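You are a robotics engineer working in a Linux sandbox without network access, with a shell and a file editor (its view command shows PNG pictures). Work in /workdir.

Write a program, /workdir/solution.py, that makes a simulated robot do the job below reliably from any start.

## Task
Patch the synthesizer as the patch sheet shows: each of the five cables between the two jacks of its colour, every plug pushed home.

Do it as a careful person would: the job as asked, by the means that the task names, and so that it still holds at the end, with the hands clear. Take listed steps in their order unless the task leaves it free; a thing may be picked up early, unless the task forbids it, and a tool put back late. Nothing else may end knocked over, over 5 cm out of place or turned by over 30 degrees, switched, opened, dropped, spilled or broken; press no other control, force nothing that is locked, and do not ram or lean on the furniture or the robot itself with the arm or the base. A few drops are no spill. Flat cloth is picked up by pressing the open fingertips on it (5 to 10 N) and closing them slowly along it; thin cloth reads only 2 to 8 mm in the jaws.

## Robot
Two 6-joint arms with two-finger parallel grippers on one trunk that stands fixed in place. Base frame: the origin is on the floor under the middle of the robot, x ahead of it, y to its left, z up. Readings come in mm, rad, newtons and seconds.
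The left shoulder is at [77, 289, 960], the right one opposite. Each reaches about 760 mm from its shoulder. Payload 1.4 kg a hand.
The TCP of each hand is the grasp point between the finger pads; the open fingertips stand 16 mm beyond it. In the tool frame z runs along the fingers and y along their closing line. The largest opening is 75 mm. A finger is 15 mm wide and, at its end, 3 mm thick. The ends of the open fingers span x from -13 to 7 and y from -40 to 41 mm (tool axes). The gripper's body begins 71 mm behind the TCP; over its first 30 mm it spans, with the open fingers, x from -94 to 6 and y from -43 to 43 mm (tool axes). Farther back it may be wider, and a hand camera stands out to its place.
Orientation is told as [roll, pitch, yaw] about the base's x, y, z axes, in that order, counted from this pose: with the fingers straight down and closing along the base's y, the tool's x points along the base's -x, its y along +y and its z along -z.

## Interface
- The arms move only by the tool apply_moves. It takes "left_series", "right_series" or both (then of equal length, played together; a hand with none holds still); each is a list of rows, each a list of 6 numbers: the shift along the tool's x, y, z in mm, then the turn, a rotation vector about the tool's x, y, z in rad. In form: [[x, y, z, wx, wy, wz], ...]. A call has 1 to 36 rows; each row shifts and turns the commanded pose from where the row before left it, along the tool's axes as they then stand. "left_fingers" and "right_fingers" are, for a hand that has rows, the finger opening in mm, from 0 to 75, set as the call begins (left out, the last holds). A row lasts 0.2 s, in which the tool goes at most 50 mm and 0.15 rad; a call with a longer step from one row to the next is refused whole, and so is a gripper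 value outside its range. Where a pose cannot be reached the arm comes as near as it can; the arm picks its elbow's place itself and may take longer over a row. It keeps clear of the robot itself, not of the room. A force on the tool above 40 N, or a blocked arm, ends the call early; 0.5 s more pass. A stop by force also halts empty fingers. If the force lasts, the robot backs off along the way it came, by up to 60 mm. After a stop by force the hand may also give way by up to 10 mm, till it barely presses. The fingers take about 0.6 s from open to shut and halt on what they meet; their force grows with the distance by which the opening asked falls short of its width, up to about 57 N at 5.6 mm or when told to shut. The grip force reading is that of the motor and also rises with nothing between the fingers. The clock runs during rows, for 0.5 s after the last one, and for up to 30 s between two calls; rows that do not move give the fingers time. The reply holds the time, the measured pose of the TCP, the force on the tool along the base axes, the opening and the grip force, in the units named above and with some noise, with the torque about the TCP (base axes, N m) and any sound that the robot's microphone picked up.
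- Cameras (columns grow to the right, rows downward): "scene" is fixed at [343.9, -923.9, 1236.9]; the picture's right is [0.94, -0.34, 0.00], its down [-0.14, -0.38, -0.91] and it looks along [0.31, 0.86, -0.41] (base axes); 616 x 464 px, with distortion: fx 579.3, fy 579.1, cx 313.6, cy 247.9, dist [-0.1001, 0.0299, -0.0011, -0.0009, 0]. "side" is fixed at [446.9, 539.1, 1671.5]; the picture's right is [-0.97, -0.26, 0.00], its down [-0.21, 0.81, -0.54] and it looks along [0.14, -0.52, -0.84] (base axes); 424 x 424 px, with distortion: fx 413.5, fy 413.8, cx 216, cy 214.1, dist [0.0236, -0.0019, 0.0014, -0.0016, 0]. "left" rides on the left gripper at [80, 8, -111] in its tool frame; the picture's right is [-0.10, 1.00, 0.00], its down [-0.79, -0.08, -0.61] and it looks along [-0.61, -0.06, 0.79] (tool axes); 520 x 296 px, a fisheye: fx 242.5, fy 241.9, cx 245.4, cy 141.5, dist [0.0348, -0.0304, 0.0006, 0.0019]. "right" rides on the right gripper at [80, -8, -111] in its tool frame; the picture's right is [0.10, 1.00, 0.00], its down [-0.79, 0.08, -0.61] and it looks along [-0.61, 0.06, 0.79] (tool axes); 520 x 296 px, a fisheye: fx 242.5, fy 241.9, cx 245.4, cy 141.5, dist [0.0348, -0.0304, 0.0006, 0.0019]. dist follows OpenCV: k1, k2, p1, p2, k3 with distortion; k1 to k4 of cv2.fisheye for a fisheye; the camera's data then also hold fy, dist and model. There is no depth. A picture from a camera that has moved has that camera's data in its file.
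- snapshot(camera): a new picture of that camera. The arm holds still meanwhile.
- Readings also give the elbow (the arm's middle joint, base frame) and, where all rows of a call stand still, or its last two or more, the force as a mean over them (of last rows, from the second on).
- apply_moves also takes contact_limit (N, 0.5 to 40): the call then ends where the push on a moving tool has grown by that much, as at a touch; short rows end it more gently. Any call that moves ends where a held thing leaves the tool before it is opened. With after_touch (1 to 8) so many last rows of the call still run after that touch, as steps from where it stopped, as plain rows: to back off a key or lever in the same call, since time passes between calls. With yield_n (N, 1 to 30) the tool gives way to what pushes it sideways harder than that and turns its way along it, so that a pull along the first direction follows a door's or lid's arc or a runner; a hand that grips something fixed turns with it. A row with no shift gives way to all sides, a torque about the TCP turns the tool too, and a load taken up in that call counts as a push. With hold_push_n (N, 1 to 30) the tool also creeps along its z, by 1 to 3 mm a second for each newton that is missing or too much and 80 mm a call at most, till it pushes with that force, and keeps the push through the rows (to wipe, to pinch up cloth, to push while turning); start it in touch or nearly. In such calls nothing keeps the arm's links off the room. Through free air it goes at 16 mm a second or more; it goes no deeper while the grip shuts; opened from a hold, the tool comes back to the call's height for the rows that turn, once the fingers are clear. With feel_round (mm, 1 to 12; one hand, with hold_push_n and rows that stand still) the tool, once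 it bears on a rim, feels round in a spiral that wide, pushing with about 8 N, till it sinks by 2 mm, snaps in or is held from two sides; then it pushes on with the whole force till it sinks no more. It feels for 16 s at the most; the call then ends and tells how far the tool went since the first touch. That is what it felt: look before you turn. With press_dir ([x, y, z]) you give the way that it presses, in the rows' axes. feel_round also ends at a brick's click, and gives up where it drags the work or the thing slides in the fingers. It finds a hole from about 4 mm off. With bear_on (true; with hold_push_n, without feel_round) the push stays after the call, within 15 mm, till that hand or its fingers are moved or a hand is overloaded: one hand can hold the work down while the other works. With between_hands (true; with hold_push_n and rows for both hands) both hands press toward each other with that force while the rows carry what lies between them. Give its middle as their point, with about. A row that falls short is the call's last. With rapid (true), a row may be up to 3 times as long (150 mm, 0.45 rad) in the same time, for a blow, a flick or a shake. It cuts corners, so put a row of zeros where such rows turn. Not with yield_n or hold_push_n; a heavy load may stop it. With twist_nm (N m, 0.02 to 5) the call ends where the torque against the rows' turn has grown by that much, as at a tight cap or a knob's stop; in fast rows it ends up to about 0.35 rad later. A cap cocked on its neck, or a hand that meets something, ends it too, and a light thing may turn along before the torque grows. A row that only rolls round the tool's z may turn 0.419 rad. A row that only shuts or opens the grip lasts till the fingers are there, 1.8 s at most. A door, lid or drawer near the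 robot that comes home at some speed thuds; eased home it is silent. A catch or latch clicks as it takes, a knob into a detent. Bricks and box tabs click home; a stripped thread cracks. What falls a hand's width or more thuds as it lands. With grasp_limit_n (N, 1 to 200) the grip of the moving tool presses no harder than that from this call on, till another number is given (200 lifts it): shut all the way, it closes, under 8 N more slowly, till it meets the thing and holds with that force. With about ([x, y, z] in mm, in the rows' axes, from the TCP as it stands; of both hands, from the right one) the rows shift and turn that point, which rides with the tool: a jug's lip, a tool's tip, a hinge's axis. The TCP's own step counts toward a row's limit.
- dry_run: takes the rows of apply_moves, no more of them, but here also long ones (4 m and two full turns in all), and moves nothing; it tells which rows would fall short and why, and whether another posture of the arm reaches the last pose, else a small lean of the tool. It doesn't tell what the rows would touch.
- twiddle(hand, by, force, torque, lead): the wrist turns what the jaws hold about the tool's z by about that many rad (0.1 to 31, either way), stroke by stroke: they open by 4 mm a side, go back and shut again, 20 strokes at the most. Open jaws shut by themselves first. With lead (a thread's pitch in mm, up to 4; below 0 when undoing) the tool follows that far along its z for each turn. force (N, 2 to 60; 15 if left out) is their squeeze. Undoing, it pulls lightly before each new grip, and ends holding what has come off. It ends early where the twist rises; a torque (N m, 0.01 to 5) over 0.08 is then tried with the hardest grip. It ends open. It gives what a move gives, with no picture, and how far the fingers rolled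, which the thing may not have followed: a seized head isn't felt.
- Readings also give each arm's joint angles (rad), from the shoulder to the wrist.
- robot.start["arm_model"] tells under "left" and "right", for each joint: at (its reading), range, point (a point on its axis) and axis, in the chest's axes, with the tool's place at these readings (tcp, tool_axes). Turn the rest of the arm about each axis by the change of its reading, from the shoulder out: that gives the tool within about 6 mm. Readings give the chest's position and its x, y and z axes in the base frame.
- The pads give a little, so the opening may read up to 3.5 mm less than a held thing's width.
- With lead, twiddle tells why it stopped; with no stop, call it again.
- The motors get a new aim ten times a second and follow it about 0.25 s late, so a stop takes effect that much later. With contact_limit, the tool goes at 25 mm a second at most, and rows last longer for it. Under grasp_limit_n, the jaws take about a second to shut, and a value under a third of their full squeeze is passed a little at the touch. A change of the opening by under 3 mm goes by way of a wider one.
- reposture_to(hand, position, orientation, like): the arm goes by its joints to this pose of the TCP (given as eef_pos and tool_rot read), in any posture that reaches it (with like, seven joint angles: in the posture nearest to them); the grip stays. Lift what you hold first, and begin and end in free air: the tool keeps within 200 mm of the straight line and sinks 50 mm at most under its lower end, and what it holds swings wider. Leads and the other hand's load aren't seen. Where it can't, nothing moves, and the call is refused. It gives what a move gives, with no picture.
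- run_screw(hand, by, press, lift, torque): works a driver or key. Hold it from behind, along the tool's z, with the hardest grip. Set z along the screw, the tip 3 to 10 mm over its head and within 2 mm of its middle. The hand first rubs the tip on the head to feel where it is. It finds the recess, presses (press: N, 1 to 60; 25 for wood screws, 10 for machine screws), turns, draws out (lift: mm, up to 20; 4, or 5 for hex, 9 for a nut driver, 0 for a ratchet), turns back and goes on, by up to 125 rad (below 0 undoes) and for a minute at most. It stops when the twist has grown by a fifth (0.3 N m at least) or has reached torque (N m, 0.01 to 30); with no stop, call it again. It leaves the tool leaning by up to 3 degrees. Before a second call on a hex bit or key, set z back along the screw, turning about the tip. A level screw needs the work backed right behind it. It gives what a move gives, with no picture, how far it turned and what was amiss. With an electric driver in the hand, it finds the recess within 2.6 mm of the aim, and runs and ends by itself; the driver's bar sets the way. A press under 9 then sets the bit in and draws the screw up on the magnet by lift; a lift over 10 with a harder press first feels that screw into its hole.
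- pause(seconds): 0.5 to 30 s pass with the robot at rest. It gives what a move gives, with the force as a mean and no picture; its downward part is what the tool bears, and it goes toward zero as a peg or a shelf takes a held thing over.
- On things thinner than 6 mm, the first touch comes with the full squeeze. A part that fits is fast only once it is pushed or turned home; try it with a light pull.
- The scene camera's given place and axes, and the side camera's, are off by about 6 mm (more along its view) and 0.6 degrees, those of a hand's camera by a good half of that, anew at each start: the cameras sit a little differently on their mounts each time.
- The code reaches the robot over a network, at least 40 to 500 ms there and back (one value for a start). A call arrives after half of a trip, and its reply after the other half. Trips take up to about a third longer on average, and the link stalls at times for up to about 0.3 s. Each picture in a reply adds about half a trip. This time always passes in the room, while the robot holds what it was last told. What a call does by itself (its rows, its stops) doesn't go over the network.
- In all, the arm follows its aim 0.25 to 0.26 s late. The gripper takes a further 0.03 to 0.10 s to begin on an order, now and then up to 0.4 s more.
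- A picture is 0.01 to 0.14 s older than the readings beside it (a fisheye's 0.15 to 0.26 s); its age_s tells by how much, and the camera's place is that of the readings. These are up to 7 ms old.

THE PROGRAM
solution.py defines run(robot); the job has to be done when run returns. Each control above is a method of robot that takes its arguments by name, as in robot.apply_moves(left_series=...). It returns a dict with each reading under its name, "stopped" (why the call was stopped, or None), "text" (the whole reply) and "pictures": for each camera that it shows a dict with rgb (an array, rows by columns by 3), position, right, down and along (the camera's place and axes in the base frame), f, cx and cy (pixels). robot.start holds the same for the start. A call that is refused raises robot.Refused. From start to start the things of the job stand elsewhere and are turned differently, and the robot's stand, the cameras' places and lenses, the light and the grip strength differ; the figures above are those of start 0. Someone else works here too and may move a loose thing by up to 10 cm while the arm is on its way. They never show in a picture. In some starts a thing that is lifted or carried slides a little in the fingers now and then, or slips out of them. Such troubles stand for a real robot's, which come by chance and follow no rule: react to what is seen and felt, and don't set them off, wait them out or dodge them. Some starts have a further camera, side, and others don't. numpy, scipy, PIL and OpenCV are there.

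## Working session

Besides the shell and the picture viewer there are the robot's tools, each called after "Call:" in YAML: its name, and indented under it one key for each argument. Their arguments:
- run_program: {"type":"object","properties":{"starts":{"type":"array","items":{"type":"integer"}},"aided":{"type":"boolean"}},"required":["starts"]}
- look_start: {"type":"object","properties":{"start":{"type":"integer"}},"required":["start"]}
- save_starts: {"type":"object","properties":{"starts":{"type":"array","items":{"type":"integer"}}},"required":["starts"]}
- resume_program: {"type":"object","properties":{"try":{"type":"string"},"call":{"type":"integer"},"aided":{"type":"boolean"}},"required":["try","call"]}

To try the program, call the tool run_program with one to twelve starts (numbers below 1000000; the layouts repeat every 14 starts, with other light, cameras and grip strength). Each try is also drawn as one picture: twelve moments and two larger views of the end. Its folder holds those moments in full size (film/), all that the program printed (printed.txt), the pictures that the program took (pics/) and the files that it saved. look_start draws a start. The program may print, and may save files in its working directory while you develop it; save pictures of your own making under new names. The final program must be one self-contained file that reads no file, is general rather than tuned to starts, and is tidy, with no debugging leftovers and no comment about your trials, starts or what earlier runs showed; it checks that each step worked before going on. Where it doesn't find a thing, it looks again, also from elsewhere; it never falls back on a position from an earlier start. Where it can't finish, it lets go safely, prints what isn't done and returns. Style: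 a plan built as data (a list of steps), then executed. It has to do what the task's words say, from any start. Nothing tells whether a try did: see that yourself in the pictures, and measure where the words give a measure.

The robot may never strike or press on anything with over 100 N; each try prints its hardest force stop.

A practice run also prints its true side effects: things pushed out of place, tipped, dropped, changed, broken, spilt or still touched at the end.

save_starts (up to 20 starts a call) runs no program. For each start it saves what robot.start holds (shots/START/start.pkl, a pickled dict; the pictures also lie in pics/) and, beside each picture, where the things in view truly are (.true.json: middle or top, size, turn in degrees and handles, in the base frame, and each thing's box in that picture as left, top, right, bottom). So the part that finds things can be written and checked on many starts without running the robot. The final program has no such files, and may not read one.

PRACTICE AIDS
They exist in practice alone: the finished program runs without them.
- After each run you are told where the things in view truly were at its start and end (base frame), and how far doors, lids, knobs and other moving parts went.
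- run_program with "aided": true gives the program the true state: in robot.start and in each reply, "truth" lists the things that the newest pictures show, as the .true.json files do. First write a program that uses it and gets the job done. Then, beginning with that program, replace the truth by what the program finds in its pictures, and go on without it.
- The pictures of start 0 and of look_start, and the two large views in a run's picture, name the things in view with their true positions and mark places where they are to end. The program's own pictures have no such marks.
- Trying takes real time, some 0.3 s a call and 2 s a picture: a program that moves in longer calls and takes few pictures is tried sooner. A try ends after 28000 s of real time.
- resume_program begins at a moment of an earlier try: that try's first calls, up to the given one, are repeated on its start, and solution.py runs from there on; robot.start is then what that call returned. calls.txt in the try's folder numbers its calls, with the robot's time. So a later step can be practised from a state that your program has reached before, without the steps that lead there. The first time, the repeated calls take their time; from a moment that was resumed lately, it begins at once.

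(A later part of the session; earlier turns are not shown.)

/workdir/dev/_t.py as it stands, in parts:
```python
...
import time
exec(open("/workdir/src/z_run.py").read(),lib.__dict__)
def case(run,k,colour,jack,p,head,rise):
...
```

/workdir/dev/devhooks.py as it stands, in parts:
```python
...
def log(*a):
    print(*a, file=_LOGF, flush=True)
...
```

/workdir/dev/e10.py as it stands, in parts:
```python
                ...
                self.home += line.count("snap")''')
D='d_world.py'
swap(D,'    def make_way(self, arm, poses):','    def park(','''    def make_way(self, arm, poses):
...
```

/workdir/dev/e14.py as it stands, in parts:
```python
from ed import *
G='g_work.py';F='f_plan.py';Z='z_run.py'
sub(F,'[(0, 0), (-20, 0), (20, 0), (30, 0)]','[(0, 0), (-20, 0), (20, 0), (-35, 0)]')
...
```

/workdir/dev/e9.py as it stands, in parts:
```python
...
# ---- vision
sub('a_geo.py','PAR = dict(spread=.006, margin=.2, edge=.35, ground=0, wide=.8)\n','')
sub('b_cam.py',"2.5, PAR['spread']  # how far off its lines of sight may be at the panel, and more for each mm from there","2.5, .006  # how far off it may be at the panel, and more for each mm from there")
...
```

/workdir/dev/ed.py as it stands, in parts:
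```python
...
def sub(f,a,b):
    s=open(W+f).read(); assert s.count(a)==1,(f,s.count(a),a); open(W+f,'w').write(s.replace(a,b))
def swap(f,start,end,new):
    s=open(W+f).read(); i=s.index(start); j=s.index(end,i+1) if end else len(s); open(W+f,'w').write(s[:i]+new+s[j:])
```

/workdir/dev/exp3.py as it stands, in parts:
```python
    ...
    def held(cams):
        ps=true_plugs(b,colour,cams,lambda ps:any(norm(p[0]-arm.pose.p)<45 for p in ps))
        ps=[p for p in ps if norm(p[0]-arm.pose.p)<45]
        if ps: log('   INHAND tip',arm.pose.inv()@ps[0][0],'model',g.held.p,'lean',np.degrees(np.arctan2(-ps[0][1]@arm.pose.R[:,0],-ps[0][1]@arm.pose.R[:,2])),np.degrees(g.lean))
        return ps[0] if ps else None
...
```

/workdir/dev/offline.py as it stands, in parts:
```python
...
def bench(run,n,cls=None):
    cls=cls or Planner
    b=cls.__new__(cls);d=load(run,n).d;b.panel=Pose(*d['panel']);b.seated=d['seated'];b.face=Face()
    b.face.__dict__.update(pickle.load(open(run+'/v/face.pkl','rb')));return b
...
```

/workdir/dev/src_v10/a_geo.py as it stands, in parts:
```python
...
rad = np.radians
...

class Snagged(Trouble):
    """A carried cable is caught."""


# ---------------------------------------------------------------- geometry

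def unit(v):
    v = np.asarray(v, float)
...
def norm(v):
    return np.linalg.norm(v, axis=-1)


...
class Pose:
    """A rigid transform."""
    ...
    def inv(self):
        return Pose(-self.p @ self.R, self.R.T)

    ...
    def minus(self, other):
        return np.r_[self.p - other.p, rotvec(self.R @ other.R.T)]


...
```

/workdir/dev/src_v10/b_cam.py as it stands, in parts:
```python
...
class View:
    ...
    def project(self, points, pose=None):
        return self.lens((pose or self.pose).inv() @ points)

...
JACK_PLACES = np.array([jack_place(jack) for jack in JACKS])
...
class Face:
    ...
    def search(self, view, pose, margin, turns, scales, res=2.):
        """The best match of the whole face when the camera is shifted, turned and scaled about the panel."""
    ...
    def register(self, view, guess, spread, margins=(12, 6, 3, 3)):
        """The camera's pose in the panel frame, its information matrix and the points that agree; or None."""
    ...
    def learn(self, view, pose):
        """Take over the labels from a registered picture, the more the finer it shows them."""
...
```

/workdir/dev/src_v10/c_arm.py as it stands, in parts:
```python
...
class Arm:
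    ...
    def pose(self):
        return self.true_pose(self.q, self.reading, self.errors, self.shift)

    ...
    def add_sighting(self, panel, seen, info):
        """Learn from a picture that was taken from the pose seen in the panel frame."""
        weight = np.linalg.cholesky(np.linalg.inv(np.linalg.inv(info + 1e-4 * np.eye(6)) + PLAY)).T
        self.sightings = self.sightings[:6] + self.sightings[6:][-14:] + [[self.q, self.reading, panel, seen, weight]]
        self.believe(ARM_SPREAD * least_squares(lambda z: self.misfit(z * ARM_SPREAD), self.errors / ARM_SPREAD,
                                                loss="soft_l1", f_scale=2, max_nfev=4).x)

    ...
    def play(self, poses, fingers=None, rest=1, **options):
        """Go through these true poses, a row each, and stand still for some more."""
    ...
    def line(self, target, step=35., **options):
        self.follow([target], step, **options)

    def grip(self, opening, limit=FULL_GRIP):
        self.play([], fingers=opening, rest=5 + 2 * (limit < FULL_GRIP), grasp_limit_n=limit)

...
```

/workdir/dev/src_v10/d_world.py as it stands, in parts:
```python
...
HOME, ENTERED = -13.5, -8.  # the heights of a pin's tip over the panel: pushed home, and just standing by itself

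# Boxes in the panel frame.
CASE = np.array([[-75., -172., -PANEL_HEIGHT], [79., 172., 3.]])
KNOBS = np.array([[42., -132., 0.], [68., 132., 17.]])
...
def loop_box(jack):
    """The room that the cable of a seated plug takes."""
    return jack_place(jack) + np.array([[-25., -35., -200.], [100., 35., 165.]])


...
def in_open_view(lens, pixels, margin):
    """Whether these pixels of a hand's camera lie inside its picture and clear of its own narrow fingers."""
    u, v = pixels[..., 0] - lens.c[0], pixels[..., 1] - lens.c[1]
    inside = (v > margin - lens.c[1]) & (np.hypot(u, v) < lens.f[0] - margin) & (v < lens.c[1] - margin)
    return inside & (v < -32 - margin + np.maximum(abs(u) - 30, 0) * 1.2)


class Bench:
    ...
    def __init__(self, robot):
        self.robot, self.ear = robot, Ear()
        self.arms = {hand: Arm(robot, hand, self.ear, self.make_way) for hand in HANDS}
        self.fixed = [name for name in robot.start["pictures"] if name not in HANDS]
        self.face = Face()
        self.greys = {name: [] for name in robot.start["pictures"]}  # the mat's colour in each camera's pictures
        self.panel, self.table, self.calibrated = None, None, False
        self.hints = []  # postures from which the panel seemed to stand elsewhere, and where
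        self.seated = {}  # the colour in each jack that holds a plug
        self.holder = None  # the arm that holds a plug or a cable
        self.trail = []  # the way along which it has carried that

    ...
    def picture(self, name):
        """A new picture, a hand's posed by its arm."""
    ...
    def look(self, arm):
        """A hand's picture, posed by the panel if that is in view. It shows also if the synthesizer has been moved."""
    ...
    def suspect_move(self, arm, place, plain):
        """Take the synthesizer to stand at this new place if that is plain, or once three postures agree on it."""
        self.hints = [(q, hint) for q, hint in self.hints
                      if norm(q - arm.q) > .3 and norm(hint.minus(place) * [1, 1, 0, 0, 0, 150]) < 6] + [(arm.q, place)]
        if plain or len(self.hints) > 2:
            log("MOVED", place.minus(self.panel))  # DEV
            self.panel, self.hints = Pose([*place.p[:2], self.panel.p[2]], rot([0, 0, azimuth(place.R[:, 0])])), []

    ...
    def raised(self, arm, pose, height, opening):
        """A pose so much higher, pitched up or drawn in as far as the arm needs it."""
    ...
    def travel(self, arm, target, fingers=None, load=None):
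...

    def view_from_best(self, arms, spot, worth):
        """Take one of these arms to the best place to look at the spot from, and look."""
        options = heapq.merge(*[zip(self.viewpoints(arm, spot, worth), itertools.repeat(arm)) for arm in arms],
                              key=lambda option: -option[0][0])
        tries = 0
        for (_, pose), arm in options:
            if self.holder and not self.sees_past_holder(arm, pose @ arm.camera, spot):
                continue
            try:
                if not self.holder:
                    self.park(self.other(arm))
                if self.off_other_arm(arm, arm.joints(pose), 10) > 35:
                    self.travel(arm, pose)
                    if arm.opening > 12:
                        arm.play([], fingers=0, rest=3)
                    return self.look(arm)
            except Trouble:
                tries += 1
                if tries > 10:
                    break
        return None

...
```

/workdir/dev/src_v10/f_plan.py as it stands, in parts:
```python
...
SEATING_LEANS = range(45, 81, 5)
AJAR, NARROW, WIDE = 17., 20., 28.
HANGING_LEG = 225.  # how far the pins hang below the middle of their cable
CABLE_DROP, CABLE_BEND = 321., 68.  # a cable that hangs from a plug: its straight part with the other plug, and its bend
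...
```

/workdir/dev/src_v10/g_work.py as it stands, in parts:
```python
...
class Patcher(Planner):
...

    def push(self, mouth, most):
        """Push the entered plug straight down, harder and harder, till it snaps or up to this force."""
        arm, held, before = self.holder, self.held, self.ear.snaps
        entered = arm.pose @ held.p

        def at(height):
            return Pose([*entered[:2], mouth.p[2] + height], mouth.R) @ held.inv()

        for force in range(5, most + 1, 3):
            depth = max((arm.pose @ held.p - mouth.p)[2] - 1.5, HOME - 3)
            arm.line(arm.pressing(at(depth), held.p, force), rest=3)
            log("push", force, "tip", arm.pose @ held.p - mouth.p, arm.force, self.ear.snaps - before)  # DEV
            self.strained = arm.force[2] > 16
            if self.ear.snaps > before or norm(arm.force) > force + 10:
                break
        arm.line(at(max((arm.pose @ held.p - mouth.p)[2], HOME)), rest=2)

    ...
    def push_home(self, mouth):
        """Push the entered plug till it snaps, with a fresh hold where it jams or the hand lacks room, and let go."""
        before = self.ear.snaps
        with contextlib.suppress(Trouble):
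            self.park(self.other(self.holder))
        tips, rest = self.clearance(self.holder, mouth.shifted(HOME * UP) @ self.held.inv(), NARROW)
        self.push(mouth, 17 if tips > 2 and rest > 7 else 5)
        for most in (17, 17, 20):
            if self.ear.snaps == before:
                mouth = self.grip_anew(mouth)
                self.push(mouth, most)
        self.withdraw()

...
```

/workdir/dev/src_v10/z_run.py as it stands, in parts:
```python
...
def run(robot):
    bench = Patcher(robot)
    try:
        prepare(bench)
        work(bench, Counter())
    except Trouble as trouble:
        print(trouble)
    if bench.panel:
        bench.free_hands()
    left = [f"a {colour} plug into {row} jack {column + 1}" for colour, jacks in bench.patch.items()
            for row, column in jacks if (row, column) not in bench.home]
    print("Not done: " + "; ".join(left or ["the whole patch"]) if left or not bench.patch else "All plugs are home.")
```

```bash
cd /workdir && cat src/e_sight.py src/e_upright.py | cut -c1-220; grep -n "_STOP" dev/*.py | head
```

```text
# ---------------------------------------------------------------- seeing plugs

# The coloured parts of a plug along its axis: from, to, radius.
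SECTIONS = ((PIN, PIN + BODY, PLUG_RADIUS), (PIN + BODY, PLUG_LENGTH, 3.1), (PLUG_LENGTH, PLUG_LENGTH + 7, CABLE_RADIUS))
FARTHEST_LOOK = 460.
REACH = np.array([[-300., -640., -200.], [268., 640., 400.]])  # where plugs are looked for (table frame)


class Plug:
    """The middle of a plug's body and the direction from there to its cable."""

    def __init__(self, middle, back):
        self.middle, self.back = np.array(middle, float), unit(back)
        self.tip = self.at(0)

    def at(self, distance):
        return self.middle + (distance - MIDDLE) * self.back

    def lowest(self):
        rim = PLUG_RADIUS * np.hypot(*self.back[:2])
        return min(self.tip[2] - PIN_RADIUS / 2, self.at(PIN)[2] - rim, self.at(PIN + BODY)[2] - rim)


def outside_plug(eye, rays, middles, backs, sections=SECTIONS):
    """By how much each ray misses each of these plugs (plugs by rays); below 0 where it hits."""
    tips = middles - MIDDLE * backs - eye
    cos = backs @ rays.T
    sin = np.sqrt(np.maximum(1 - cos * cos, 1e-6))
    across = abs(np.cross(backs, tips) @ rays.T) / sin
    along = (cos * (tips @ rays.T) - (backs * tips).sum(1)[:, None]) / sin
    misses = []
    for start, end, radius in sections:
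        bulge = abs(cos) * np.sqrt(np.maximum(radius ** 2 - across ** 2, 0))
        misses.append(np.maximum(across - radius, np.maximum(start * sin - along, along - end * sin) - bulge))
    return np.min(misses, 0)


class Window:
    """The pixels of a picture round a place, with how much each one tells about a plug of one colour."""

    def __init__(self, view, colour, panel, place, radius=42.):
        self.eye, self.doubt = view.pose.p, np.hypot(view.doubt, view.spread * norm(place - panel.p))
        distance = norm(place - self.eye)
        self.pixel = distance / view.f[0]
        centre, half = view.project(place), radius / self.pixel * 1.2
        stride = max(1, int(.9 / self.pixel))
        u, v = np.meshgrid(*[np.arange(max(0, int(c - half)), min(n, int(c + half)), stride)
                             for c, n in zip(centre, view.size)])
        u, v = u.ravel(), v.ravel()
        self.rays = view.rays(np.stack([u, v], -1))
        self.value = view.colour(colour)[v, u]
        others = cv2.dilate((view.cable_pixels() > (view.colour(colour) > .2)).astype(np.uint8), np.ones((3, 3)))
        hidden = (view.clear[v, u] == 0) | (others[v, u] > 0) | screened(panel, self.eye, self.eye + distance * self.rays)
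        self.weight = np.where(hidden, self.value > .5, 1.) * (self.rays @ unit(place - self.eye) > distance / np.hypot(distance, radius))
        self.shift = np.zeros(3)

    def cover(self, middles, backs, softness, pixels=np.s_[:]):
        miss = outside_plug(self.eye + self.shift, self.rays[pixels], middles, backs)
        return 1 / (1 + np.exp(np.clip(miss / max(softness, .4 * self.pixel), -30, 30)))

    def near(self, plug, reach):
        miss = outside_plug(self.eye + self.shift, self.rays, plug.middle[None], plug.back[None])[0]
        return np.flatnonzero((miss < reach) & (self.weight > 0))

    def agreement(self, plug):
        """The share of the plug's body that is in sight, how much of that has the colour, and how much round it."""
        arguments = (self.eye + self.shift, self.rays, plug.middle[None], plug.back[None])
        body, whole = outside_plug(*arguments, SECTIONS[:1])[0], outside_plug(*arguments)[0]
        inner = (body < -self.pixel / 2) & (self.weight > 0)
        rim = (whole > 1.2 * self.pixel) & (body < 3 + 1.2 * self.pixel) & (self.weight > 0)
        stem = (whole < -self.pixel / 4) & (body > 2) & (self.weight > 0)
        in_sight = inner.sum() / max((body < -self.pixel / 2).sum(), 1)
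        return np.array([in_sight] + [(self.value[part].sum() + 2 * usual) / (part.sum() + 2)
                                      for part, usual in ((inner, .5), (rim, .2), (stem, .7))])


def fit_plug(windows, plug, prior, softness=(2., 2., 1.2, 1.2, .6, .6, 0, 0, 0, 0)):
    """Move a plug till its outline matches all windows. prior(plug) gives further misfits, in sigmas."""
    steps, count = np.vstack([np.zeros(6), np.diag([.05] * 3 + [.003] * 3)]), len(windows)
    for window in windows:
        window.shift = np.zeros(3)
    for soft in softness:
        variants = [Plug(plug.middle + s[:3], plug.back + s[3:]) for s in steps]
        middles, backs = np.array([p.middle for p in variants]), np.array([p.back for p in variants])
        info, pull = np.diag([.01] * 3 + [4.] * 3 + [0.] * 3 * count), np.zeros(6 + 3 * count)

        def add(misfits, columns, signs):
            J = ((misfits[1:] - misfits[0]) / steps[1:].sum(1)[:, None])[signs[0]] * signs[1][:, None]
            info[np.ix_(columns, columns)] += J @ J.T
            pull[columns] -= J @ misfits[0]

        add(np.array([prior(p) for p in variants]), np.arange(6), (np.arange(6), np.ones(6)))
        for i, window in enumerate(windows):
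            pixels, own = window.near(plug, 4 * max(soft, window.pixel)), 6 + 3 * i + np.arange(3)
            add(window.cover(middles, backs, soft, pixels) - window.value[pixels], np.r_[:6, own],
                (np.r_[:6, :3], np.r_[np.ones(6), -np.ones(3)]))
            info[own, own] += window.doubt ** -2
            pull[own] -= window.shift / window.doubt ** 2
        step = np.linalg.solve(info, pull)
        step /= max(1, norm(step[:3]) / 4, norm(step[3:6]) / .25)
        plug = Plug(plug.middle + step[:3], plug.back + step[3:6])
        for i, window in enumerate(windows):
            window.shift = window.shift + step[6 + 3 * i:9 + 3 * i]
    plug.spread = np.linalg.inv(info)[:3, :3]
    return plug


def plug_evidence(windows, plug):
    """How well the windows bear a plug out: about 1 for each that shows it, below 0 for each that denies it."""
    total = 0.
    for window in windows:
        in_sight, inner, rim, stem = window.agreement(plug)
        strain = max(norm(window.shift) / window.doubt - 2, 0)
        total += min(1.5 * in_sight, 1) * min(1.35 / window.pixel, 1) ** 2 * max(1 - 3 * (1 - inner) - 1.5 * rim - .8 * (1 - stem) - .3 * strain, -1)
    return total


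def sphere_directions(count):
    z = np.linspace(-1, 1, count)
    turn = 2.39996 * np.arange(count)
    return np.stack([np.sqrt(1 - z * z) * np.cos(turn), np.sqrt(1 - z * z) * np.sin(turn), z], -1)


class Sight(Bench):
    """Finds plugs and cables in pictures."""

    def from_above(self, points):
        return (self.panel.inv() @ points)[..., :2]

    def ground(self, point):
        """The height of what is under a point: the panel, the mat or the table."""
        if box_distance(self.from_above(point), CASE[:, :2]) < 0:
            return self.panel.p[2]
        return self.panel.p[2] + (MAT if box_distance((self.table.inv() @ point)[:2], MAT[:, :2]) < 5 else TABLE)[1, 2]

    def flat(self, plug):
        """How far a plug is from lying flat on the ground, in sigmas."""
        return np.array([(plug.middle[2] - PLUG_RADIUS - self.ground(plug.middle)) / .3, plug.back[2] / .005])

    def resting(self, plug):
        """A plug most likely touches the ground, and most likely lies flat; it is not sunk into the table."""
        height, slope = (plug.lowest() - self.ground(plug.middle)) / 1.2, plug.back[2] / .06
        over_table = (self.table.inv() @ plug.middle)[0] > TABLE[0, 0] + 15
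        sunk = over_table * min(plug.lowest() - self.panel.p[2] - TABLE[1, 2], 0) / .7
        return np.array([height / (1 + (height / 2) ** 2) ** .4, slope / (1 + (slope / 1.5) ** 2) ** .45, sunk])

    def thick_places(self, views, colour, top):
        """Places at which the pictures show this colour as thick as a plug's body."""
        widths = [cv2.distanceTransform((v.colour(colour) > .45).astype(np.uint8), cv2.DIST_L2, 5) for v in views]
        widest = [cv2.dilate(w, np.ones((5, 5))) for w in widths]
        heights, found = self.mat + np.r_[PLUG_RADIUS, -60:top:3], []
        for view, width in zip(views, widths):
            ridge = cv2.GaussianBlur(width, (0, 0), 1.5)
            for pixel in np.argwhere((ridge == cv2.dilate(ridge, np.ones((7, 7)))) & (width > 1.3))[:, ::-1]:
                points = view.on_level(np.tile(pixel, (len(heights), 1)), heights)
                local = self.table.inv() @ points
                score = .4 * (heights == heights[0]) - .002 * abs(heights - self.mat)
                for other, wide in zip(views, widest):
                    pixel_size = norm(points - other.pose.p) / other.f[0]
                    radius = (other.sample(wide, other.project(points)) - .5) * pixel_size
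                    match = np.maximum(1 - (np.maximum(5.8 - radius, .8 * (radius - 5.8)) / (1.8 + pixel_size)) ** 2, -1)
                    counts = self.in_sight(other, points) & (norm(points - other.pose.p) < FARTHEST_LOOK) | (other is view)
                    score += np.where(counts, match, np.maximum(match, 0))
                score[(box_distance(self.panel.inv() @ points, CASE) < 0) | (box_distance(local, REACH) > 0)
                      | ((local[:, 0] > CASE[0, 0]) & (heights < self.mat - 8))] = -9
                found += [(score.max(), points[score.argmax()]), (score[0], points[0])]
        places = []
        for score, point in sorted(found, key=lambda f: -f[0]):
            if score > .6 and all(norm(point - p) > 12 for p in places):
                places.append(point)
        return places

    def loose_window(self, view, colour, place):
        """A window on a loose plug, in which the seated plug of its colour does not count."""
        window = Window(view, colour, self.panel, place)
        for jack in self.seated:
            if self.seated[jack] == colour:
                middle = self.panel @ jack_place(jack) + (HOME + MIDDLE) * UP
                window.weight *= outside_plug(window.eye, window.rays, middle[None], UP[None])[0] > 2
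        return window

    def plug_at(self, views, colour, place):
        """The plug that fits the pictures best about this place, with the evidence for it."""
        windows = [self.loose_window(view, colour, place) for view in views if norm(view.pose.p - place) < FARTHEST_LOOK]
        windows = [window for window in windows if window.weight.any()]
        backs = np.vstack([sphere_directions(140)[42:], [heading(a) for a in rad(np.arange(0, 360, 15))]])
        misfit = np.zeros(len(backs))
        for window in windows:
            pixels = np.flatnonzero(window.weight)[::3]
            cover = window.cover(np.tile(place, (len(backs), 1)), backs, 1.5, pixels)
            misfit += ((cover - window.value[pixels]) ** 2).sum(1) * window.pixel ** 2
        back, level, fits = backs[misfit.argmin()], backs[-24:][misfit[-24:].argmin()], []
        starts = [(level, self.flat), (-level, self.flat), (back, self.resting), (back * [-1, -1, 1], self.resting)]
        for start, prior in starts + [(-back, self.resting)] * int(back[2] > .3):
            plug = fit_plug(windows, Plug(place, start), prior)
            evidence = plug_evidence(windows, plug)
            fits.append((evidence + .2 * (prior == self.flat), evidence, plug))
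        return max(fits, key=lambda fit: fit[0])[1:]

    def loose_plugs(self, views, colour, top=130.):
        """The plugs of this colour that the pictures show outside the jacks, the surest first."""
        taken = [self.panel @ (jack_place(jack) + [0, 0, BODY / 2]) for jack in self.seated]
        found = []

        def try_at(place):
            if any(norm(place - p) < 14 for p in taken + [plug.middle for _, plug in found]):
                return None
            evidence, plug = self.plug_at(views, colour, place)
            log(f"    {colour} at {self.panel.inv() @ plug.middle} heading {np.degrees(azimuth(plug.back)):.0f} rise {np.degrees(np.arcsin(plug.back[2])):.0f} evidence {evidence:.2f}")  # DEV
            found.extend([(evidence, plug)] * int(evidence > .5))
            return plug

        places = self.thick_places(views, colour, top)[:8]
        for place, plug in [(place, try_at(place)) for place in places]:
            if plug and len(found) + list(self.seated.values()).count(colour) < 2 and place[2] < self.mat + 10:
                for side in (-15, 15):  # two plugs side by side show as one
                    try_at(plug.middle + side * np.cross(plug.back, UP))
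        plugs = []
        for evidence, plug in sorted(found, key=lambda f: -f[0]):
            plug.evidence = evidence
            if all(norm(plug.middle - p) > 11 for p in taken + [other.middle for other in plugs]):
                plugs.append(plug)
        return plugs[:2 - list(self.seated.values()).count(colour)]

    def clutter(self, views, plug):
        """Points round a plug at which the pictures show other plugs and cables."""
        steps = np.arange(-48., 49, 3)
        grid = np.array(list(itertools.product(steps, steps, (2, 6, 10, 15, 21, 28))))
        grid = (grid + [*plug.middle[:2], self.ground(plug.middle)]).reshape(len(steps), -1, 3)
        shown, denied = 0, False
        for view in views:
            own = outside_plug(view.pose.p, unit(grid - view.pose.p).reshape(-1, 3), plug.middle[None], plug.back[None]) < 2.5
            seen = self.in_sight(view, grid) & ~own.reshape(grid.shape[:2])
            coloured = view.sample(cv2.dilate(view.cable_pixels(), np.ones((3, 3))), view.project(grid)) > 0
            shown, denied = shown + (seen & coloured), denied | (seen & ~coloured)
        return grid[(shown > 1) & ~denied]

    def cable_at(self, jack, views):
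        """The points of cables that lie on the panel round a jack, as two or more pictures agree; from the jack's middle."""
        grid = plane_grid((-14, 14), (-14, 14), 1., CABLE_RADIUS).reshape(-1, 3)
        pixels, found = [view.project(self.panel @ (jack_place(jack) + grid)) for view in views], np.zeros(len(grid), bool)
        seen = np.array([view.sample(view.clear, places) > 0 for view, places in zip(views, pixels)])
        for colour in COLOURS:
            shown = np.array([view.sample(view.colour(colour), places) > .4 for view, places in zip(views, pixels)])
            found |= ((shown & seen).sum(0) > 1) & (shown | ~seen).all(0)
        return (grid[found & (norm(grid) < 14)] * [1, 1, 0]) @ self.panel.R.T

    def cable_on_mat(self, views, colour, least):
        """Points along a cable where at least so many pictures show it on the mat, and its direction at each."""
        grid = self.table @ plane_grid(*MAT.T[:2], 1.5, CABLE_RADIUS - PANEL_HEIGHT)
        shown, denied = np.zeros(grid.shape[:2]), np.zeros(grid.shape[:2])
        for view in views:
            seen = self.in_sight(view, grid) & (norm(grid - view.pose.p) < 450)
            value = view.sample(view.colour(colour), view.project(grid)) * seen
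            shown += cv2.dilate(value, np.ones((3, 3))) > .35
            denied += cv2.erode(seen.astype(np.uint8), np.ones((7, 7))) * (cv2.dilate(value, np.ones((7, 7))) < .2)
        cloud, points, tangents = grid[(shown >= least) & (shown > 2 * denied)], [], []
        for point in cloud[::3]:
            if all(norm(point - other) > 8 for other in points[-60:]):
                near = cloud[norm(cloud - point) < 9]
                if len(near) > 10:
                    spreads, axes = np.linalg.eigh(np.cov(near.T))
                    if spreads[2] > 2 * spreads[1]:
                        points.append(point + axes[:, 1] * ((near.mean(0) - point) @ axes[:, 1]))
                        tangents.append(axes[:, 2])
        return np.reshape(points, (-1, 3)), np.reshape(tangents, (-1, 3))


# ---------------------------------------------------------------- measuring an upright plug

class Outline:
    """A picture's part round an upright plug, redrawn to scale with the plug's axis along its columns."""

    RES, HALF = 0.25, 40.
    GRIP_RADIUS, SHAFT_RADIUS = 5.2, 1.5

    def __init__(self, view, colour, frame, expected):
        """The plug's expected pose, and all later ones, are given in this frame."""
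        self.view, self.eye, centre = view, frame.inv() @ view.pose.p, expected @ [0, 0, PIN + 4]
        self.distance, self.along = norm(centre - self.eye), unit(centre - self.eye)
        self.across = unit(np.cross(self.along, expected.R[:, 2]))
        self.up = np.cross(self.across, self.along)
        steps = np.arange(-self.HALF, self.HALF, self.RES)
        points = frame @ (centre + steps[None, :, None] * self.across + steps[:, None, None] * self.up)
        u, v = np.moveaxis(view.project(points).astype(np.float32), -1, 0)
        rgb = cv2.remap(view.rgb.astype(np.float32), u, v, cv2.INTER_CUBIC, borderMode=cv2.BORDER_REPLICATE)
        rgb = cv2.GaussianBlur(2 * rgb - rgb.mean(-1, keepdims=True), (0, 0), .55 * self.distance / view.f[0] / self.RES)
        slopes = [norm(np.gradient(rgb, self.RES, axis=axis)) for axis in (1, 0)]
        self.maps = np.dstack([cv2.remap(view.colour(colour), u, v, cv2.INTER_LINEAR)]
                              + [slope / (slope + 25) for slope in slopes]).astype(np.float32)

    def flat(self, points):
        way = points - self.eye
        return np.stack([way @ self.across, way @ self.up], -1) * (self.distance / (way @ self.along))[:, None]

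    def terms(self, tips, backs):
        """For each of these plugs, how well the picture shows its colour, its sides, its lower edge and its pin."""
        base = self.flat(tips + PIN * backs)
        up = self.flat(tips + (PIN + 1) * backs) - base
        across = unit(up) @ [[0, -1], [1, 0]]
        bulge = abs(self.along @ backs.mean(0)) / np.sqrt(1 - (self.along @ backs.mean(0)) ** 2)

        def read(r, s):
            r, s = np.broadcast_arrays(r, s)
            places = base[:, None] + r.reshape(-1, 1) * across[:, None] + s.reshape(-1, 1) * up[:, None]
            places = ((places + self.HALF) / self.RES).astype(np.float32)
            return np.moveaxis(cv2.remap(self.maps, places[..., 0], places[..., 1], cv2.INTER_LINEAR), -1, 0)

        radius, sides, heights = self.GRIP_RADIUS, np.array([[-1], [1]]), np.arange(1.5, 22, 2.)
        bounded = np.maximum(read(sides * (radius - 2.2), heights)[0] - read(sides * (radius + 2.2), heights)[0], 0)
        flanks = 2 * (read(sides * radius, heights)[1] * np.minimum(1.5 * bounded, 1)).mean(1)
        r = np.linspace(-4, 4, 7)
        rim = -bulge * np.sqrt(radius ** 2 - r ** 2)
        bounded = np.maximum(read(r, rim + 2.2)[0] - read(r, rim - 2.2)[0], 0)
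        bottom = (read(r, rim)[2] * np.minimum(1.5 * bounded, 1)).mean(1)
        shaft = np.linspace(1 - PIN, rim.min() - 1.5, 7)
        pin = read(sides * self.SHAFT_RADIUS, shaft)[1].reshape(len(tips), 2, -1)
        colour = read(np.linspace(-3, 3, 4)[:, None], np.arange(1, 8, 2.))[0].mean(1) - read(r, rim - 3.5)[0].mean(1) / 2
        return np.array([colour, flanks, bottom, np.sqrt(pin[:, 0] * pin[:, 1]).mean(1)])

    def score(self, tips, backs):
        return np.array([.6, 1., .7, .7]) @ self.terms(tips, backs)


def behind_cables(view, colour, plug):
    """Whether other cables hide the lower part of a plug that is expected at this pose."""
    across = unit(np.cross(plug.p - view.pose.p, plug.R[:, 2]))
    pixels = view.project(np.array([plug @ [0, 0, s] + r * across for s in range(10, 27, 2) for r in range(-6, 7, 2)]))
    shown = {name: view.sample(view.colour(name), pixels) > .4 for name in COLOURS}
    own = shown.pop(colour).mean()
    return np.any(list(shown.values()), 0).mean() > max(.3, own + .15)


def fit_upright(outlines, pose, pivot, spread):
    """The plug's pose that fits the outlines best, and for each whether it shows the plug there.

    The plug is shifted along and turned about the axes of its expected pose by about spread, round a
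    point that lies pivot up its axis.
    """
    rng = np.random.default_rng(0)

    def plugs(z):
        shift, tilt = z[:, :3] * spread[:3], z[:, 3:] * spread[3:]
        backs = unit(np.c_[tilt, np.ones(len(z))])
        return pose @ (shift + pivot * (UP - backs)), backs @ pose.R.T

    z = 1.2 * rng.normal(size=(6000, 5))
    for kept in (200, 100, 60, 40, 30, 20, 20, 20):
        value = sum(outline.score(*plugs(z)) for outline in outlines) - .025 * (z * z).sum(1)
        best = z[np.argsort(-value)[:kept]]
        z = np.vstack([best, np.repeat(best, 1000 // kept, 0) + rng.multivariate_normal(
            np.zeros(5), .5 * np.cov(best.T), 1000 // kept * kept)])
    tip, back = plugs(best.mean(0)[None])
    across = unit(np.cross(back[0], pose.R[:, 0]))
    found = Pose(tip[0], np.array([np.cross(across, back[0]), across, back[0]]).T)
    terms = [outline.terms(tip, back)[:, 0] for outline in outlines]
    log("   terms", *np.round(100 * np.array(terms)))  # DEV
    return found, [colour > .2 and flanks + bottom > .3 for colour, flanks, bottom, _ in terms]
dev/build.py:9:        src+=f'\n_STOP[0]={sys.argv[2]}\n'
dev/build.py:12:        src+=f'\ndef run(robot):\n    b,order,tries=restore(robot,{path!r})\n    _STOP[0]=sum(tries.values())+{n};_STOP[1]=9999\n    try: work(b,tries)\n    except Done: pass\n    b.free_hands()\n'
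dev/e3.py:472:    if index>=_STOP[0]: raise Done()
dev/e3.py:474:_STOP=[999]
dev/e3.py:482:s=s.replace("b,plan,i=restore(robot,{path!r})\\n    _STOP[0]=i+{n}\\n    try: carry_out(b,plan,i)","b,order,tries=restore(robot,{path!r})\\n    _STOP[0]=sum(tries.values())+{n}\\n    try: work(b,order,tries)")
dev/e5.py:212:s=open('truth.py').read().replace("if index>=_STOP[0]: raise Done()","if index>=_STOP[0] or _TRUTH.get('t',0)>_STOP[1]: log('CUT');raise Done()").replace("_STOP=[999]","_STOP=[999,1550]");open('truth.py','w').write(s)
dev/e5.py:213:s=open('build.py').read().replace("+{n}\\n    try: work","+{n};_STOP[1]=9999\\n    try: work");open('build.py','w').write(s)
dev/exp9.py:4:    _STOP[0]=sum(tries.values())+4;_STOP[1]=9999
dev/truth.py:44:    if index>=_STOP[0] or _TRUTH.get('t',0)>_STOP[1]: log('CUT');raise Done()
dev/truth.py:46:_STOP=[999,1900]
```

```bash
cd /workdir/dev && cat > _e.py <<'EOF'
from ed import *
sub('a_geo.py','''class Snagged(Trouble):
    """A carried cable is caught."""
''','''class Snagged(Trouble):
    """A carried cable is caught."""


class Lost(Exception):
    """The synthesizer is nowhere to be seen any more, so that no step can go on."""
''')
sub('d_world.py','''        self.hints = []  # postures''','''        self.blind = 0  # how many pictures in a row should have shown the panel and did not
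        self.hints = []  # postures''')
sub('d_world.py','''                    self.travel(arm, pose)
                    if arm.opening > 12:
                        arm.play([], fingers=0, rest=3)
                    return self.look(arm)
''','''                    if arm.pose.p[2] > self.panel.p[2] + LOOP_HEIGHT + 5:
                        self.shut_fingers(arm)
                    self.travel(arm, pose)
                    self.shut_fingers(arm)
                    return self.look(arm)
''')
sub('d_world.py','''    def view_from_best(self''','''    def shut_fingers(self, arm):
        """Shut the empty fingers, which then hide less. If they meet a cable, they open again and draw back."""
        if arm.opening > 12:
            arm.play([], fingers=0, rest=3)
            if arm.opening > .35:
                log("FINGERS MET", arm.opening)  # DEV
                arm.grip(NARROW)
                arm.line(self.raised(arm, arm.aim @ Pose([0, 0, -30]), 25, NARROW), step=12, rest=2)

    def view_from_best(self''')
sub('d_world.py','[100., 35., 165.]])','[100., 35., LOOP_HEIGHT]])')
sub('d_world.py','''
# Boxes in the panel frame.''','''LOOP_HEIGHT = 165.  # how high the cable of a seated plug stands over the panel
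AJAR, NARROW, WIDE = 17., 20., 28.  # openings of the fingers

# Boxes in the panel frame.''')
sub('f_plan.py','AJAR, NARROW, WIDE = 17., 20., 28.\n','')
sub('g_work.py','''    def push(self, mouth, most):
        """Push the entered plug straight down, harder and harder, till it snaps or up to this force."""''','''    def push(self, mouth, most, deepest=-np.inf):
        """Push the entered plug straight down, harder and harder, till it snaps or up to this force or depth."""''')
sub('g_work.py','''            if self.ear.snaps > before or norm(arm.force) > force + 10:
                break''','''            if self.ear.snaps > before or norm(arm.force) > force + 10 or (arm.pose @ held.p - mouth.p)[2] < deepest:
                break''')
sub('g_work.py','''        self.push(mouth, 17 if tips > 2 and rest > 7 else 5)
''','''        if tips > 2 and rest > 7:
            self.push(mouth, 17)
        else:
            self.push(mouth, 11, ENTERED + .8)
''')
EOF
python _e.py && cd .. && grep -n "def look" -A45 src/d_world.py | head -50; grep -h "^look" runs/028_start30{10,12,13,14,15,17,18,19,20,21,23}*/log.txt | awk '{print $3=="None"}' | sort | uniq -c; grep -h "^look" runs/028_start3010*/log.txt | head -5
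```

```text
151:    def look(self, arm):
152-        """A hand's picture, posed by the panel if that is in view. It shows also if the synthesizer has been moved."""
153-        view = self.picture(arm.hand)
154-        guess, found = self.panel.inv() @ view.pose, None
155-
156-        def drift():
157-            """Where the picture puts the panel, against where it is thought to be: along the table, and otherwise."""
158-            d = (view.pose @ found[0].inv()).minus(self.panel)
159-            return max(norm(d[:2]), 150 * abs(d[5])), max(abs(d[2]), 150 * norm(d[3:5]))
160-
161-        if self.calibrated:
162-            found = self.face.register(view, guess, (3, .02))
163-        if found is None or max(drift()) > 5:
164-            found = None
165-            if in_open_view(view, view.project(self.panel @ JACK_PLACES), 10).sum() > 5:
166-                margin, turns, scales = (120, range(-30, 31, 3), [1]) if self.calibrated else (60, range(-12, 13, 3), (.9, 1, 1.1))
167-                _, guess = self.face.search(view, guess, margin, rad(turns), scales)
168-                found = self.face.register(view, guess, (15, .1), (16, 10, 6, 3, 3))
169-            if found and self.calibrated and max(drift()) > 5:
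170-                log("DRIFT", drift(), len(found[2]))  # DEV
171-                if len(found[2]) < 12 or drift()[1] > 9:
172-                    return view
173-                if drift()[0] > 5:
174-                    self.suspect_move(arm, view.pose @ found[0].inv(), drift()[0] > 20 and len(found[2]) > 15)
175-        log("look", arm.hand, found and (len(found[2]), (view.pose @ found[0].inv()).minus(self.panel) * [1, 1, 1, 57.3, 57.3, 57.3]))  # DEV
176-        if found:
177-            seen, info, points = found
178-            if self.calibrated and drift()[0] > 12:
179-                return view
180-            if drift()[0] < 3.5:
181-                self.hints = []
182-            view.pose, view.doubt = self.panel @ seen, max(.6, 12 / (len(points) + 3))
183-            if len(points) >= (30 if self.face.learnt else 9) and not self.seated and not self.holder:
184-                self.face.learn(view, seen)
185-            if len(points) >= (10 if self.calibrated else 8) and not self.hints:
186-                arm.add_sighting(self.panel, seen, info)
187-        return view
188-
189-    def suspect_move(self, arm, place, plain):
190-        """Take the synthesizer to stand at this new place if that is plain, or once three postures agree on it."""
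191-        self.hints = [(q, hint) for q, hint in self.hints
192-                      if norm(q - arm.q) > .3 and norm(hint.minus(place) * [1, 1, 0, 0, 0, 150]) < 6] + [(arm.q, place)]
193-        if plain or len(self.hints) > 2:
194-            log("MOVED", place.minus(self.panel))  # DEV
195-            self.panel, self.hints = Pose([*place.p[:2], self.panel.p[2]], rot([0, 0, azimuth(place.R[:, 0])])), []
196-
   1049 0
      9 1
look left (12, array([ 0.8,  0.3, -1.8,  0.5,  0.5, -0.3]))
look left (46, array([-4.4, -1.3,  0.1, -0. ,  0.7, -0.3]))
look left (44, array([-1.9,  1.6, -0.1, -0. , -0. , -0.1]))
look left (45, array([-0.8, -0.3, -0.8,  0.1, -0.1, -0.2]))
look left (46, array([ 0.9,  0.5,  1.4, -0.2,  0. ,  0.1]))
```

```bash
cd /workdir/dev && cat > _e.py <<'EOF'
from ed import *
swap('d_world.py','''    def look(self, arm):''','''    def suspect_move''','''    def look(self, arm):
        """A hand's picture, posed by the panel if that is in view. It shows also if the synthesizer has been moved."""
        view = self.picture(arm.hand)
        guess, found = self.panel.inv() @ view.pose, None
        expected = in_open_view(view, view.project(self.panel @ JACK_PLACES), 10).sum() > 5
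        self.blind += expected and self.calibrated
        if self.blind > MOST_BLIND:
            raise Lost("the synthesizer is no longer in sight")

        def drift():
            """How far the picture puts the panel from where it is thought to be: along the table, and otherwise."""
            d = (view.pose @ found[0].inv()).minus(self.panel)
            return max(norm(d[:2]), 150 * abs(d[5])), max(abs(d[2]), 150 * norm(d[3:5]))

        if self.calibrated:
            found = self.face.register(view, guess, (3, .02))
        if found is None or max(drift()) > 5:
            found = None
            if expected:
                margin, turn, scales = (120, 30, [1]) if self.calibrated else (60, 12, (.9, 1, 1.1))
                _, guess = self.face.search(view, guess, margin, rad(range(-turn, turn + 1, 3)), scales)
                found = self.face.register(view, guess, (15, .1), (16, 10, 6, 3, 3))
            if found and self.calibrated and max(drift()) > 5:
                log("DRIFT", drift(), len(found[2]))  # DEV
                if len(found[2]) < 12 or drift()[1] > 9:
                    return view
                if drift()[0] > 5:
                    self.suspect_move(arm, view.pose @ found[0].inv(), drift()[0] > 20 and len(found[2]) > 15)
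        log("look", arm.hand, found and (len(found[2]), (view.pose @ found[0].inv()).minus(self.panel) * [1, 1, 1, 57.3, 57.3, 57.3]))  # DEV
        if found:
            seen, info, points = found
            if self.calibrated and drift()[0] > 12:
                return view
            if drift()[0] < 3.5:
                self.hints = []
            view.pose, view.doubt, self.blind = self.panel @ seen, max(.6, 12 / (len(points) + 3)), 0
            if len(points) >= (30 if self.face.learnt else 9) and not self.seated and not self.holder:
                self.face.learn(view, seen)
            if len(points) >= (10 if self.calibrated else 8) and not self.hints:
                arm.add_sighting(self.panel, seen, info)
        return view

''')
sub('d_world.py','''AJAR, NARROW, WIDE = 17., 20., 28.  # openings of the fingers
''','''AJAR, NARROW, WIDE = 17., 20., 28.  # openings of the fingers
MOST_BLIND = 16  # after so many pictures in a row without the panel, it is given up
''')
sub('z_run.py','''    except Trouble as trouble:
        print(trouble)
    if bench.panel''','''    except (Trouble, Lost) as trouble:
        print(trouble)
    if bench.panel''')
EOF
python _e.py && cd .. && for f in src/*.py; do awk -v f=$f '!/# DEV$/ && length($0)>120 {print f":"NR": "$0}' $f; done
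```

```text
src/b_cam.py:35:             value = np.clip(2.5 - 2 * off, 0, 1) * np.clip(.5 + (s - least) / .16, 0, 1) * np.clip(s * v / .04 - .7, 0, 1)
src/c_arm.py:213:         poses = (forward(self.hand, q + share * bend)[0] @ forward(self.hand, q)[0].inv() @ pose for share in (1, .7, .4))
src/d_world.py:232:         gaps = np.hstack([box_distance((frame.inv() @ pose @ points)[:, None], np.swapaxes(boxes, 0, 1)) for frame, boxes in things])
src/d_world.py:271:         """Poses that lead to the target clear of everything: straight, by the joints, over the top or round the front."""
src/d_world.py:299:             return q is not None and self.off_trunk(arm, q, opening) >= 0 and self.off_other_arm(arm, q, opening) >= apart
src/d_world.py:304:             for rise, front in [(50, 0), (100, 0), (160, 0)] + [(15, 45), (15, 90), (70, 120), (240, 0)] * bool(self.seated):
src/d_world.py:312:             for (length, worst, out), (more, other, back), middle in itertools.product(legs(start), legs(target), (between, by_joints)):
src/d_world.py:321:                     heapq.heappush(queue, (max(cost, base + brushing(path)), next(count), base, path, middle, out, back))
src/d_world.py:366:         places = np.array(list(itertools.product(range(-210, 121, 30), range(-210, 211, 30), (60, 100, 140, 190))), float)
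src/d_world.py:379:             hidden = sum(box_crossed(box, start, self.panel.inv() @ eyes) for box in screens) + box_crossed(TRUNK[0], spot, eyes)
src/e_sight.py:5: SECTIONS = ((PIN, PIN + BODY, PLUG_RADIUS), (PIN + BODY, PLUG_LENGTH, 3.1), (PLUG_LENGTH, PLUG_LENGTH + 7, CABLE_RADIUS))
src/e_sight.py:54:         hidden = (view.clear[v, u] == 0) | (others[v, u] > 0) | screened(panel, self.eye, self.eye + distance * self.rays)
src/e_sight.py:55:         self.weight = np.where(hidden, self.value > .5, 1.) * (self.rays @ unit(place - self.eye) > distance / np.hypot(distance, radius))
src/e_sight.py:115:         total += min(1.5 * in_sight, 1) * min(1.35 / window.pixel, 1) ** 2 * max(1 - 3 * (1 - inner) - 1.5 * rim - .8 * (1 - stem) - .3 * strain, -1)
src/e_sight.py:162:                     match = np.maximum(1 - (np.maximum(5.8 - radius, .8 * (radius - 5.8)) / (1.8 + pixel_size)) ** 2, -1)
src/e_sight.py:163:                     counts = self.in_sight(other, points) & (norm(points - other.pose.p) < FARTHEST_LOOK) | (other is view)
src/e_sight.py:185:         windows = [self.loose_window(view, colour, place) for view in views if norm(view.pose.p - place) < FARTHEST_LOOK]
src/e_sight.py:233:             own = outside_plug(view.pose.p, unit(grid - view.pose.p).reshape(-1, 3), plug.middle[None], plug.back[None]) < 2.5
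src/e_sight.py:240:         """The points of cables that lie on the panel round a jack, as two or more pictures agree; from the jack's middle."""
src/e_sight.py:242:         pixels, found = [view.project(self.panel @ (jack_place(jack) + grid)) for view in views], np.zeros(len(grid), bool)
src/e_upright.py:21:         rgb = cv2.GaussianBlur(2 * rgb - rgb.mean(-1, keepdims=True), (0, 0), .55 * self.distance / view.f[0] / self.RES)
src/e_upright.py:52:         colour = read(np.linspace(-3, 3, 4)[:, None], np.arange(1, 8, 2.))[0].mean(1) - read(r, rim - 3.5)[0].mean(1) / 2
src/f_plan.py:11: CABLE_DROP, CABLE_BEND = 321., 68.  # a cable that hangs from a plug: its straight part with the other plug, and its bend
src/f_plan.py:19: LAY_POSTURES = [(0, 0), (-20, 0), (20, 0), (0, -20), (0, 20), (-35, 0), *itertools.product((30, 60), (0, -30, 30, -60, 60, -90, 90))]
src/f_plan.py:22: Relay = namedtuple("Relay", "plug held helper")  # a plug in the air, its new hold, and the other hand's pose in its frame
src/f_plan.py:23: Haul = namedtuple("Haul", "path lay other cost", defaults=[0])  # the path lays a hanging plug as other; then comes the held one
src/f_plan.py:27:     """The least cost and its result, or None, for options that come with rising costs; judge gives an added cost and a result."""
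src/f_plan.py:42:     x, y, turn = np.array(list(itertools.product(range(-83, 240, 20), range(-576, 577, 24), rad(range(-180, 180, 15))))).T
src/f_plan.py:197:         return min(seats, key=lambda seat: seat.cost + sum(abs(seat.turn - turn) < .3 for turn in shunned), default=None)
src/f_plan.py:200:         """What it costs to put a plug into this jack, for each hand and lean (degrees) that can; more with no lean to spare."""
src/f_plan.py:210:         """The best way to take a plug that is unlike the failed ones, or None. A direct grasp can go into the jack as it is."""
src/f_plan.py:232:                 if grasp is deepest and (best and grasp.cost > best.cost or not self.can_take(arm, grasp.tool, opening)):
src/f_plan.py:255:         """The cost and the way (or None) for the other hand to hold a plug by its pin while this one takes a better hold.
src/f_plan.py:262:         helper, side, wanted = self.other(arm), 1 if arm.hand == "right" else -1, in_hand(rad(min(leans, key=leans.get)), 8)
src/f_plan.py:268:         places = self.panel @ np.array(list(itertools.product(range(-220, 21, 40), range(-280, 281, 40), range(120, 281, 40))))
src/f_plan.py:269:         for place in places[(norm(places - tail) < most + 50) & (norm(places - SHOULDER[helper.hand]) < 680)] if holds else ():
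src/f_plan.py:271:             outward, detour = azimuth(place - SHOULDER[arm.hand]), norm(place - start) + norm(place - goal) + 3 * overhang
src/f_plan.py:285:                     return fouled / 2 + rank / 10 + max(norm(cable[0] - tail) - 230, 0) / 50, Relay(plug, wanted, holds[rank])
src/f_plan.py:316:         """Places to set this plug down on its way to the goal, clear of the others; anchor is where its other end is seated.
src/f_plan.py:346:         """The cost and the grasp with which a plug that lies so, give or take these skews, goes straight into its jack."""
src/f_plan.py:357:         return any(self.room_for(grasp, 15) > 12 and self.off_loops(grasp.arm, grasp.tool, WIDE) > -5 for grasp in grasps)
src/f_plan.py:362:             lift = max(MIDDLE * np.sin(rise) + PIN_RADIUS, (MIDDLE - PLUG_LENGTH) * np.sin(rise) + 3, PLUG_RADIUS) - PLUG_RADIUS
src/f_plan.py:369:         """The cost and the grasp (or None) in which to lay down a plug that is held with this lean, for a better grasp."""
src/f_plan.py:387:         """Places to lay a cable out in a U, as a plug midway between its two; its way to the goal should miss what is staying."""
src/f_plan.py:391:         course = np.array([middles + ahead * backs + side * aside for ahead in (-24, 20, 60, 100, 140, 170) for side in (-1, 1)])
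src/f_plan.py:393:         clear = np.where(on_panel & also, panel_is_free & (from_case.max(0) < 0) & (course[..., 0].max(0) < KNOBS[0, 0]),
src/f_plan.py:397:         costs += 10 * (nearness(np.linspace(middles, np.tile(goal, (len(middles), 1)), 20), self.from_above(staying)) < 25)
src/f_plan.py:421:         """Poses, turned little from this one, in which the pin at the far end of the held plug's cable hangs at these points."""
src/f_plan.py:525:             for turn, more in itertools.product(rad([90, -90, 75, -75, 60, -60, 45, -45]), (0, .2, .4)) if plugs else ():
src/f_plan.py:528:                 path = [tips_at(first + ahead * lane.back + (HANGING_LEG - ahead) * UP, axes) for ahead in range(-20, 190, 25)]
src/f_plan.py:530:                 if (all(self.can_take(arm, pose, WIDE) and min(self.clearance(arm, pose, WIDE)) > 12 for pose in path[::-1])
src/g_work.py:16: AIM = np.array([-.7, .5, 0])  # where the pin is set down: from the jack's middle away from the hand, and toward the other arm
src/g_work.py:52:         earlier = [view for view in views if self.in_sight(view, spot[None])[0] and norm(view.pose.p - spot) < FARTHEST_LOOK]
src/g_work.py:56:             return differs(eyes, spot, earlier) * steepness * (1 + np.minimum(jacks, 6) / 8) / np.maximum(norm(eyes - spot), 230)
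src/g_work.py:68:             poses = [self.panel @ Pose([x, y, z], tool_axes(rad(yaw), rad(tilt))) for x, z, yaw, tilt in itertools.product(
src/g_work.py:70:             poses = [pose for pose in poses if self.can_take(arm, pose, 12, 10, .1) and min(self.clearance(arm, pose, 12)) > 40]
src/g_work.py:71:             poses.sort(key=lambda pose: -in_open_view(arm.lens, arm.lens.project(self.table @ SHEET, pose @ arm.camera), 8).sum())
src/g_work.py:233:         """Take the held plug to a pose over a place; over the top of the standing cables if its own has to span the panel."""
src/g_work.py:236:         if anchor is not None and self.ground(place) > self.mat and norm(anchor - place) > 2 * PITCH < norm(target.p - arm.pose.p):
src/g_work.py:272:                 arm.grip(next((wide for wide in (52, 40, 30) if not hands_clash(arm.hand, tool, wide, relay.helper, 3)), NARROW))
src/g_work.py:399:         """One try at getting a cable out from behind the synthesizer; the bare panel may serve to pass it from hand to hand.
src/g_work.py:407:                 if not self.lay_out(colour, seating, views, all(self.ground(plug.middle) <= self.mat for plug in self.lying[colour])):
src/g_work.py:439:         grasps = filter(None, [self.choose_grasp(plug, seating, self.clutter(views, plug), failed) for plug in self.lying[colour]])
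src/g_work.py:443:         awkward = hopeless or way.cost > 28 or way.grasp.bite < SURE_BITE or any(map(self.lies_behind, self.lying[colour]))
src/g_work.py:489:         """Find how the plug sits in the hand, from two looks of the other that differ from the shunned. Gives the outlines.
src/g_work.py:508:         """The command for the held pin to stand so far over the panel; or, below 0, to press on it or sink into a jack."""
src/g_work.py:553:         ways += [[self.touching(tool.shifted(radius * heading(turn)), -5) for turn in rad(range(0, 390, 24))] for radius in RUBS]
src/g_work.py:642:         """Lift the held plug high and bring it down from before or behind this pose, so that its cable falls differently."""
src/g_work.py:711:         """How far the plug in a jack stands from home; one that seems to stand out is looked at again. Adds to the views."""
src/g_work.py:785:         """One try at getting a plug of this colour home in this jack. Tells whether it is; else the cable may lie better."""
src/g_work.py:816:         """Take those plugs as no longer home that were heard to pop or are seen to stand out. Tells whether all is well."""
src/g_work.py:820:         loose = [jack for i, jack in enumerate(ranked) if i < popped or 4 < gaps[jack] < MISSING and self.doubted[jack] < 2]
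src/g_work.py:857:             for axes in (rot((outward - azimuth(arm.pose.p - SHOULDER[arm.hand])) * UP) @ arm.pose.R, tool_axes(outward, .3)):
```

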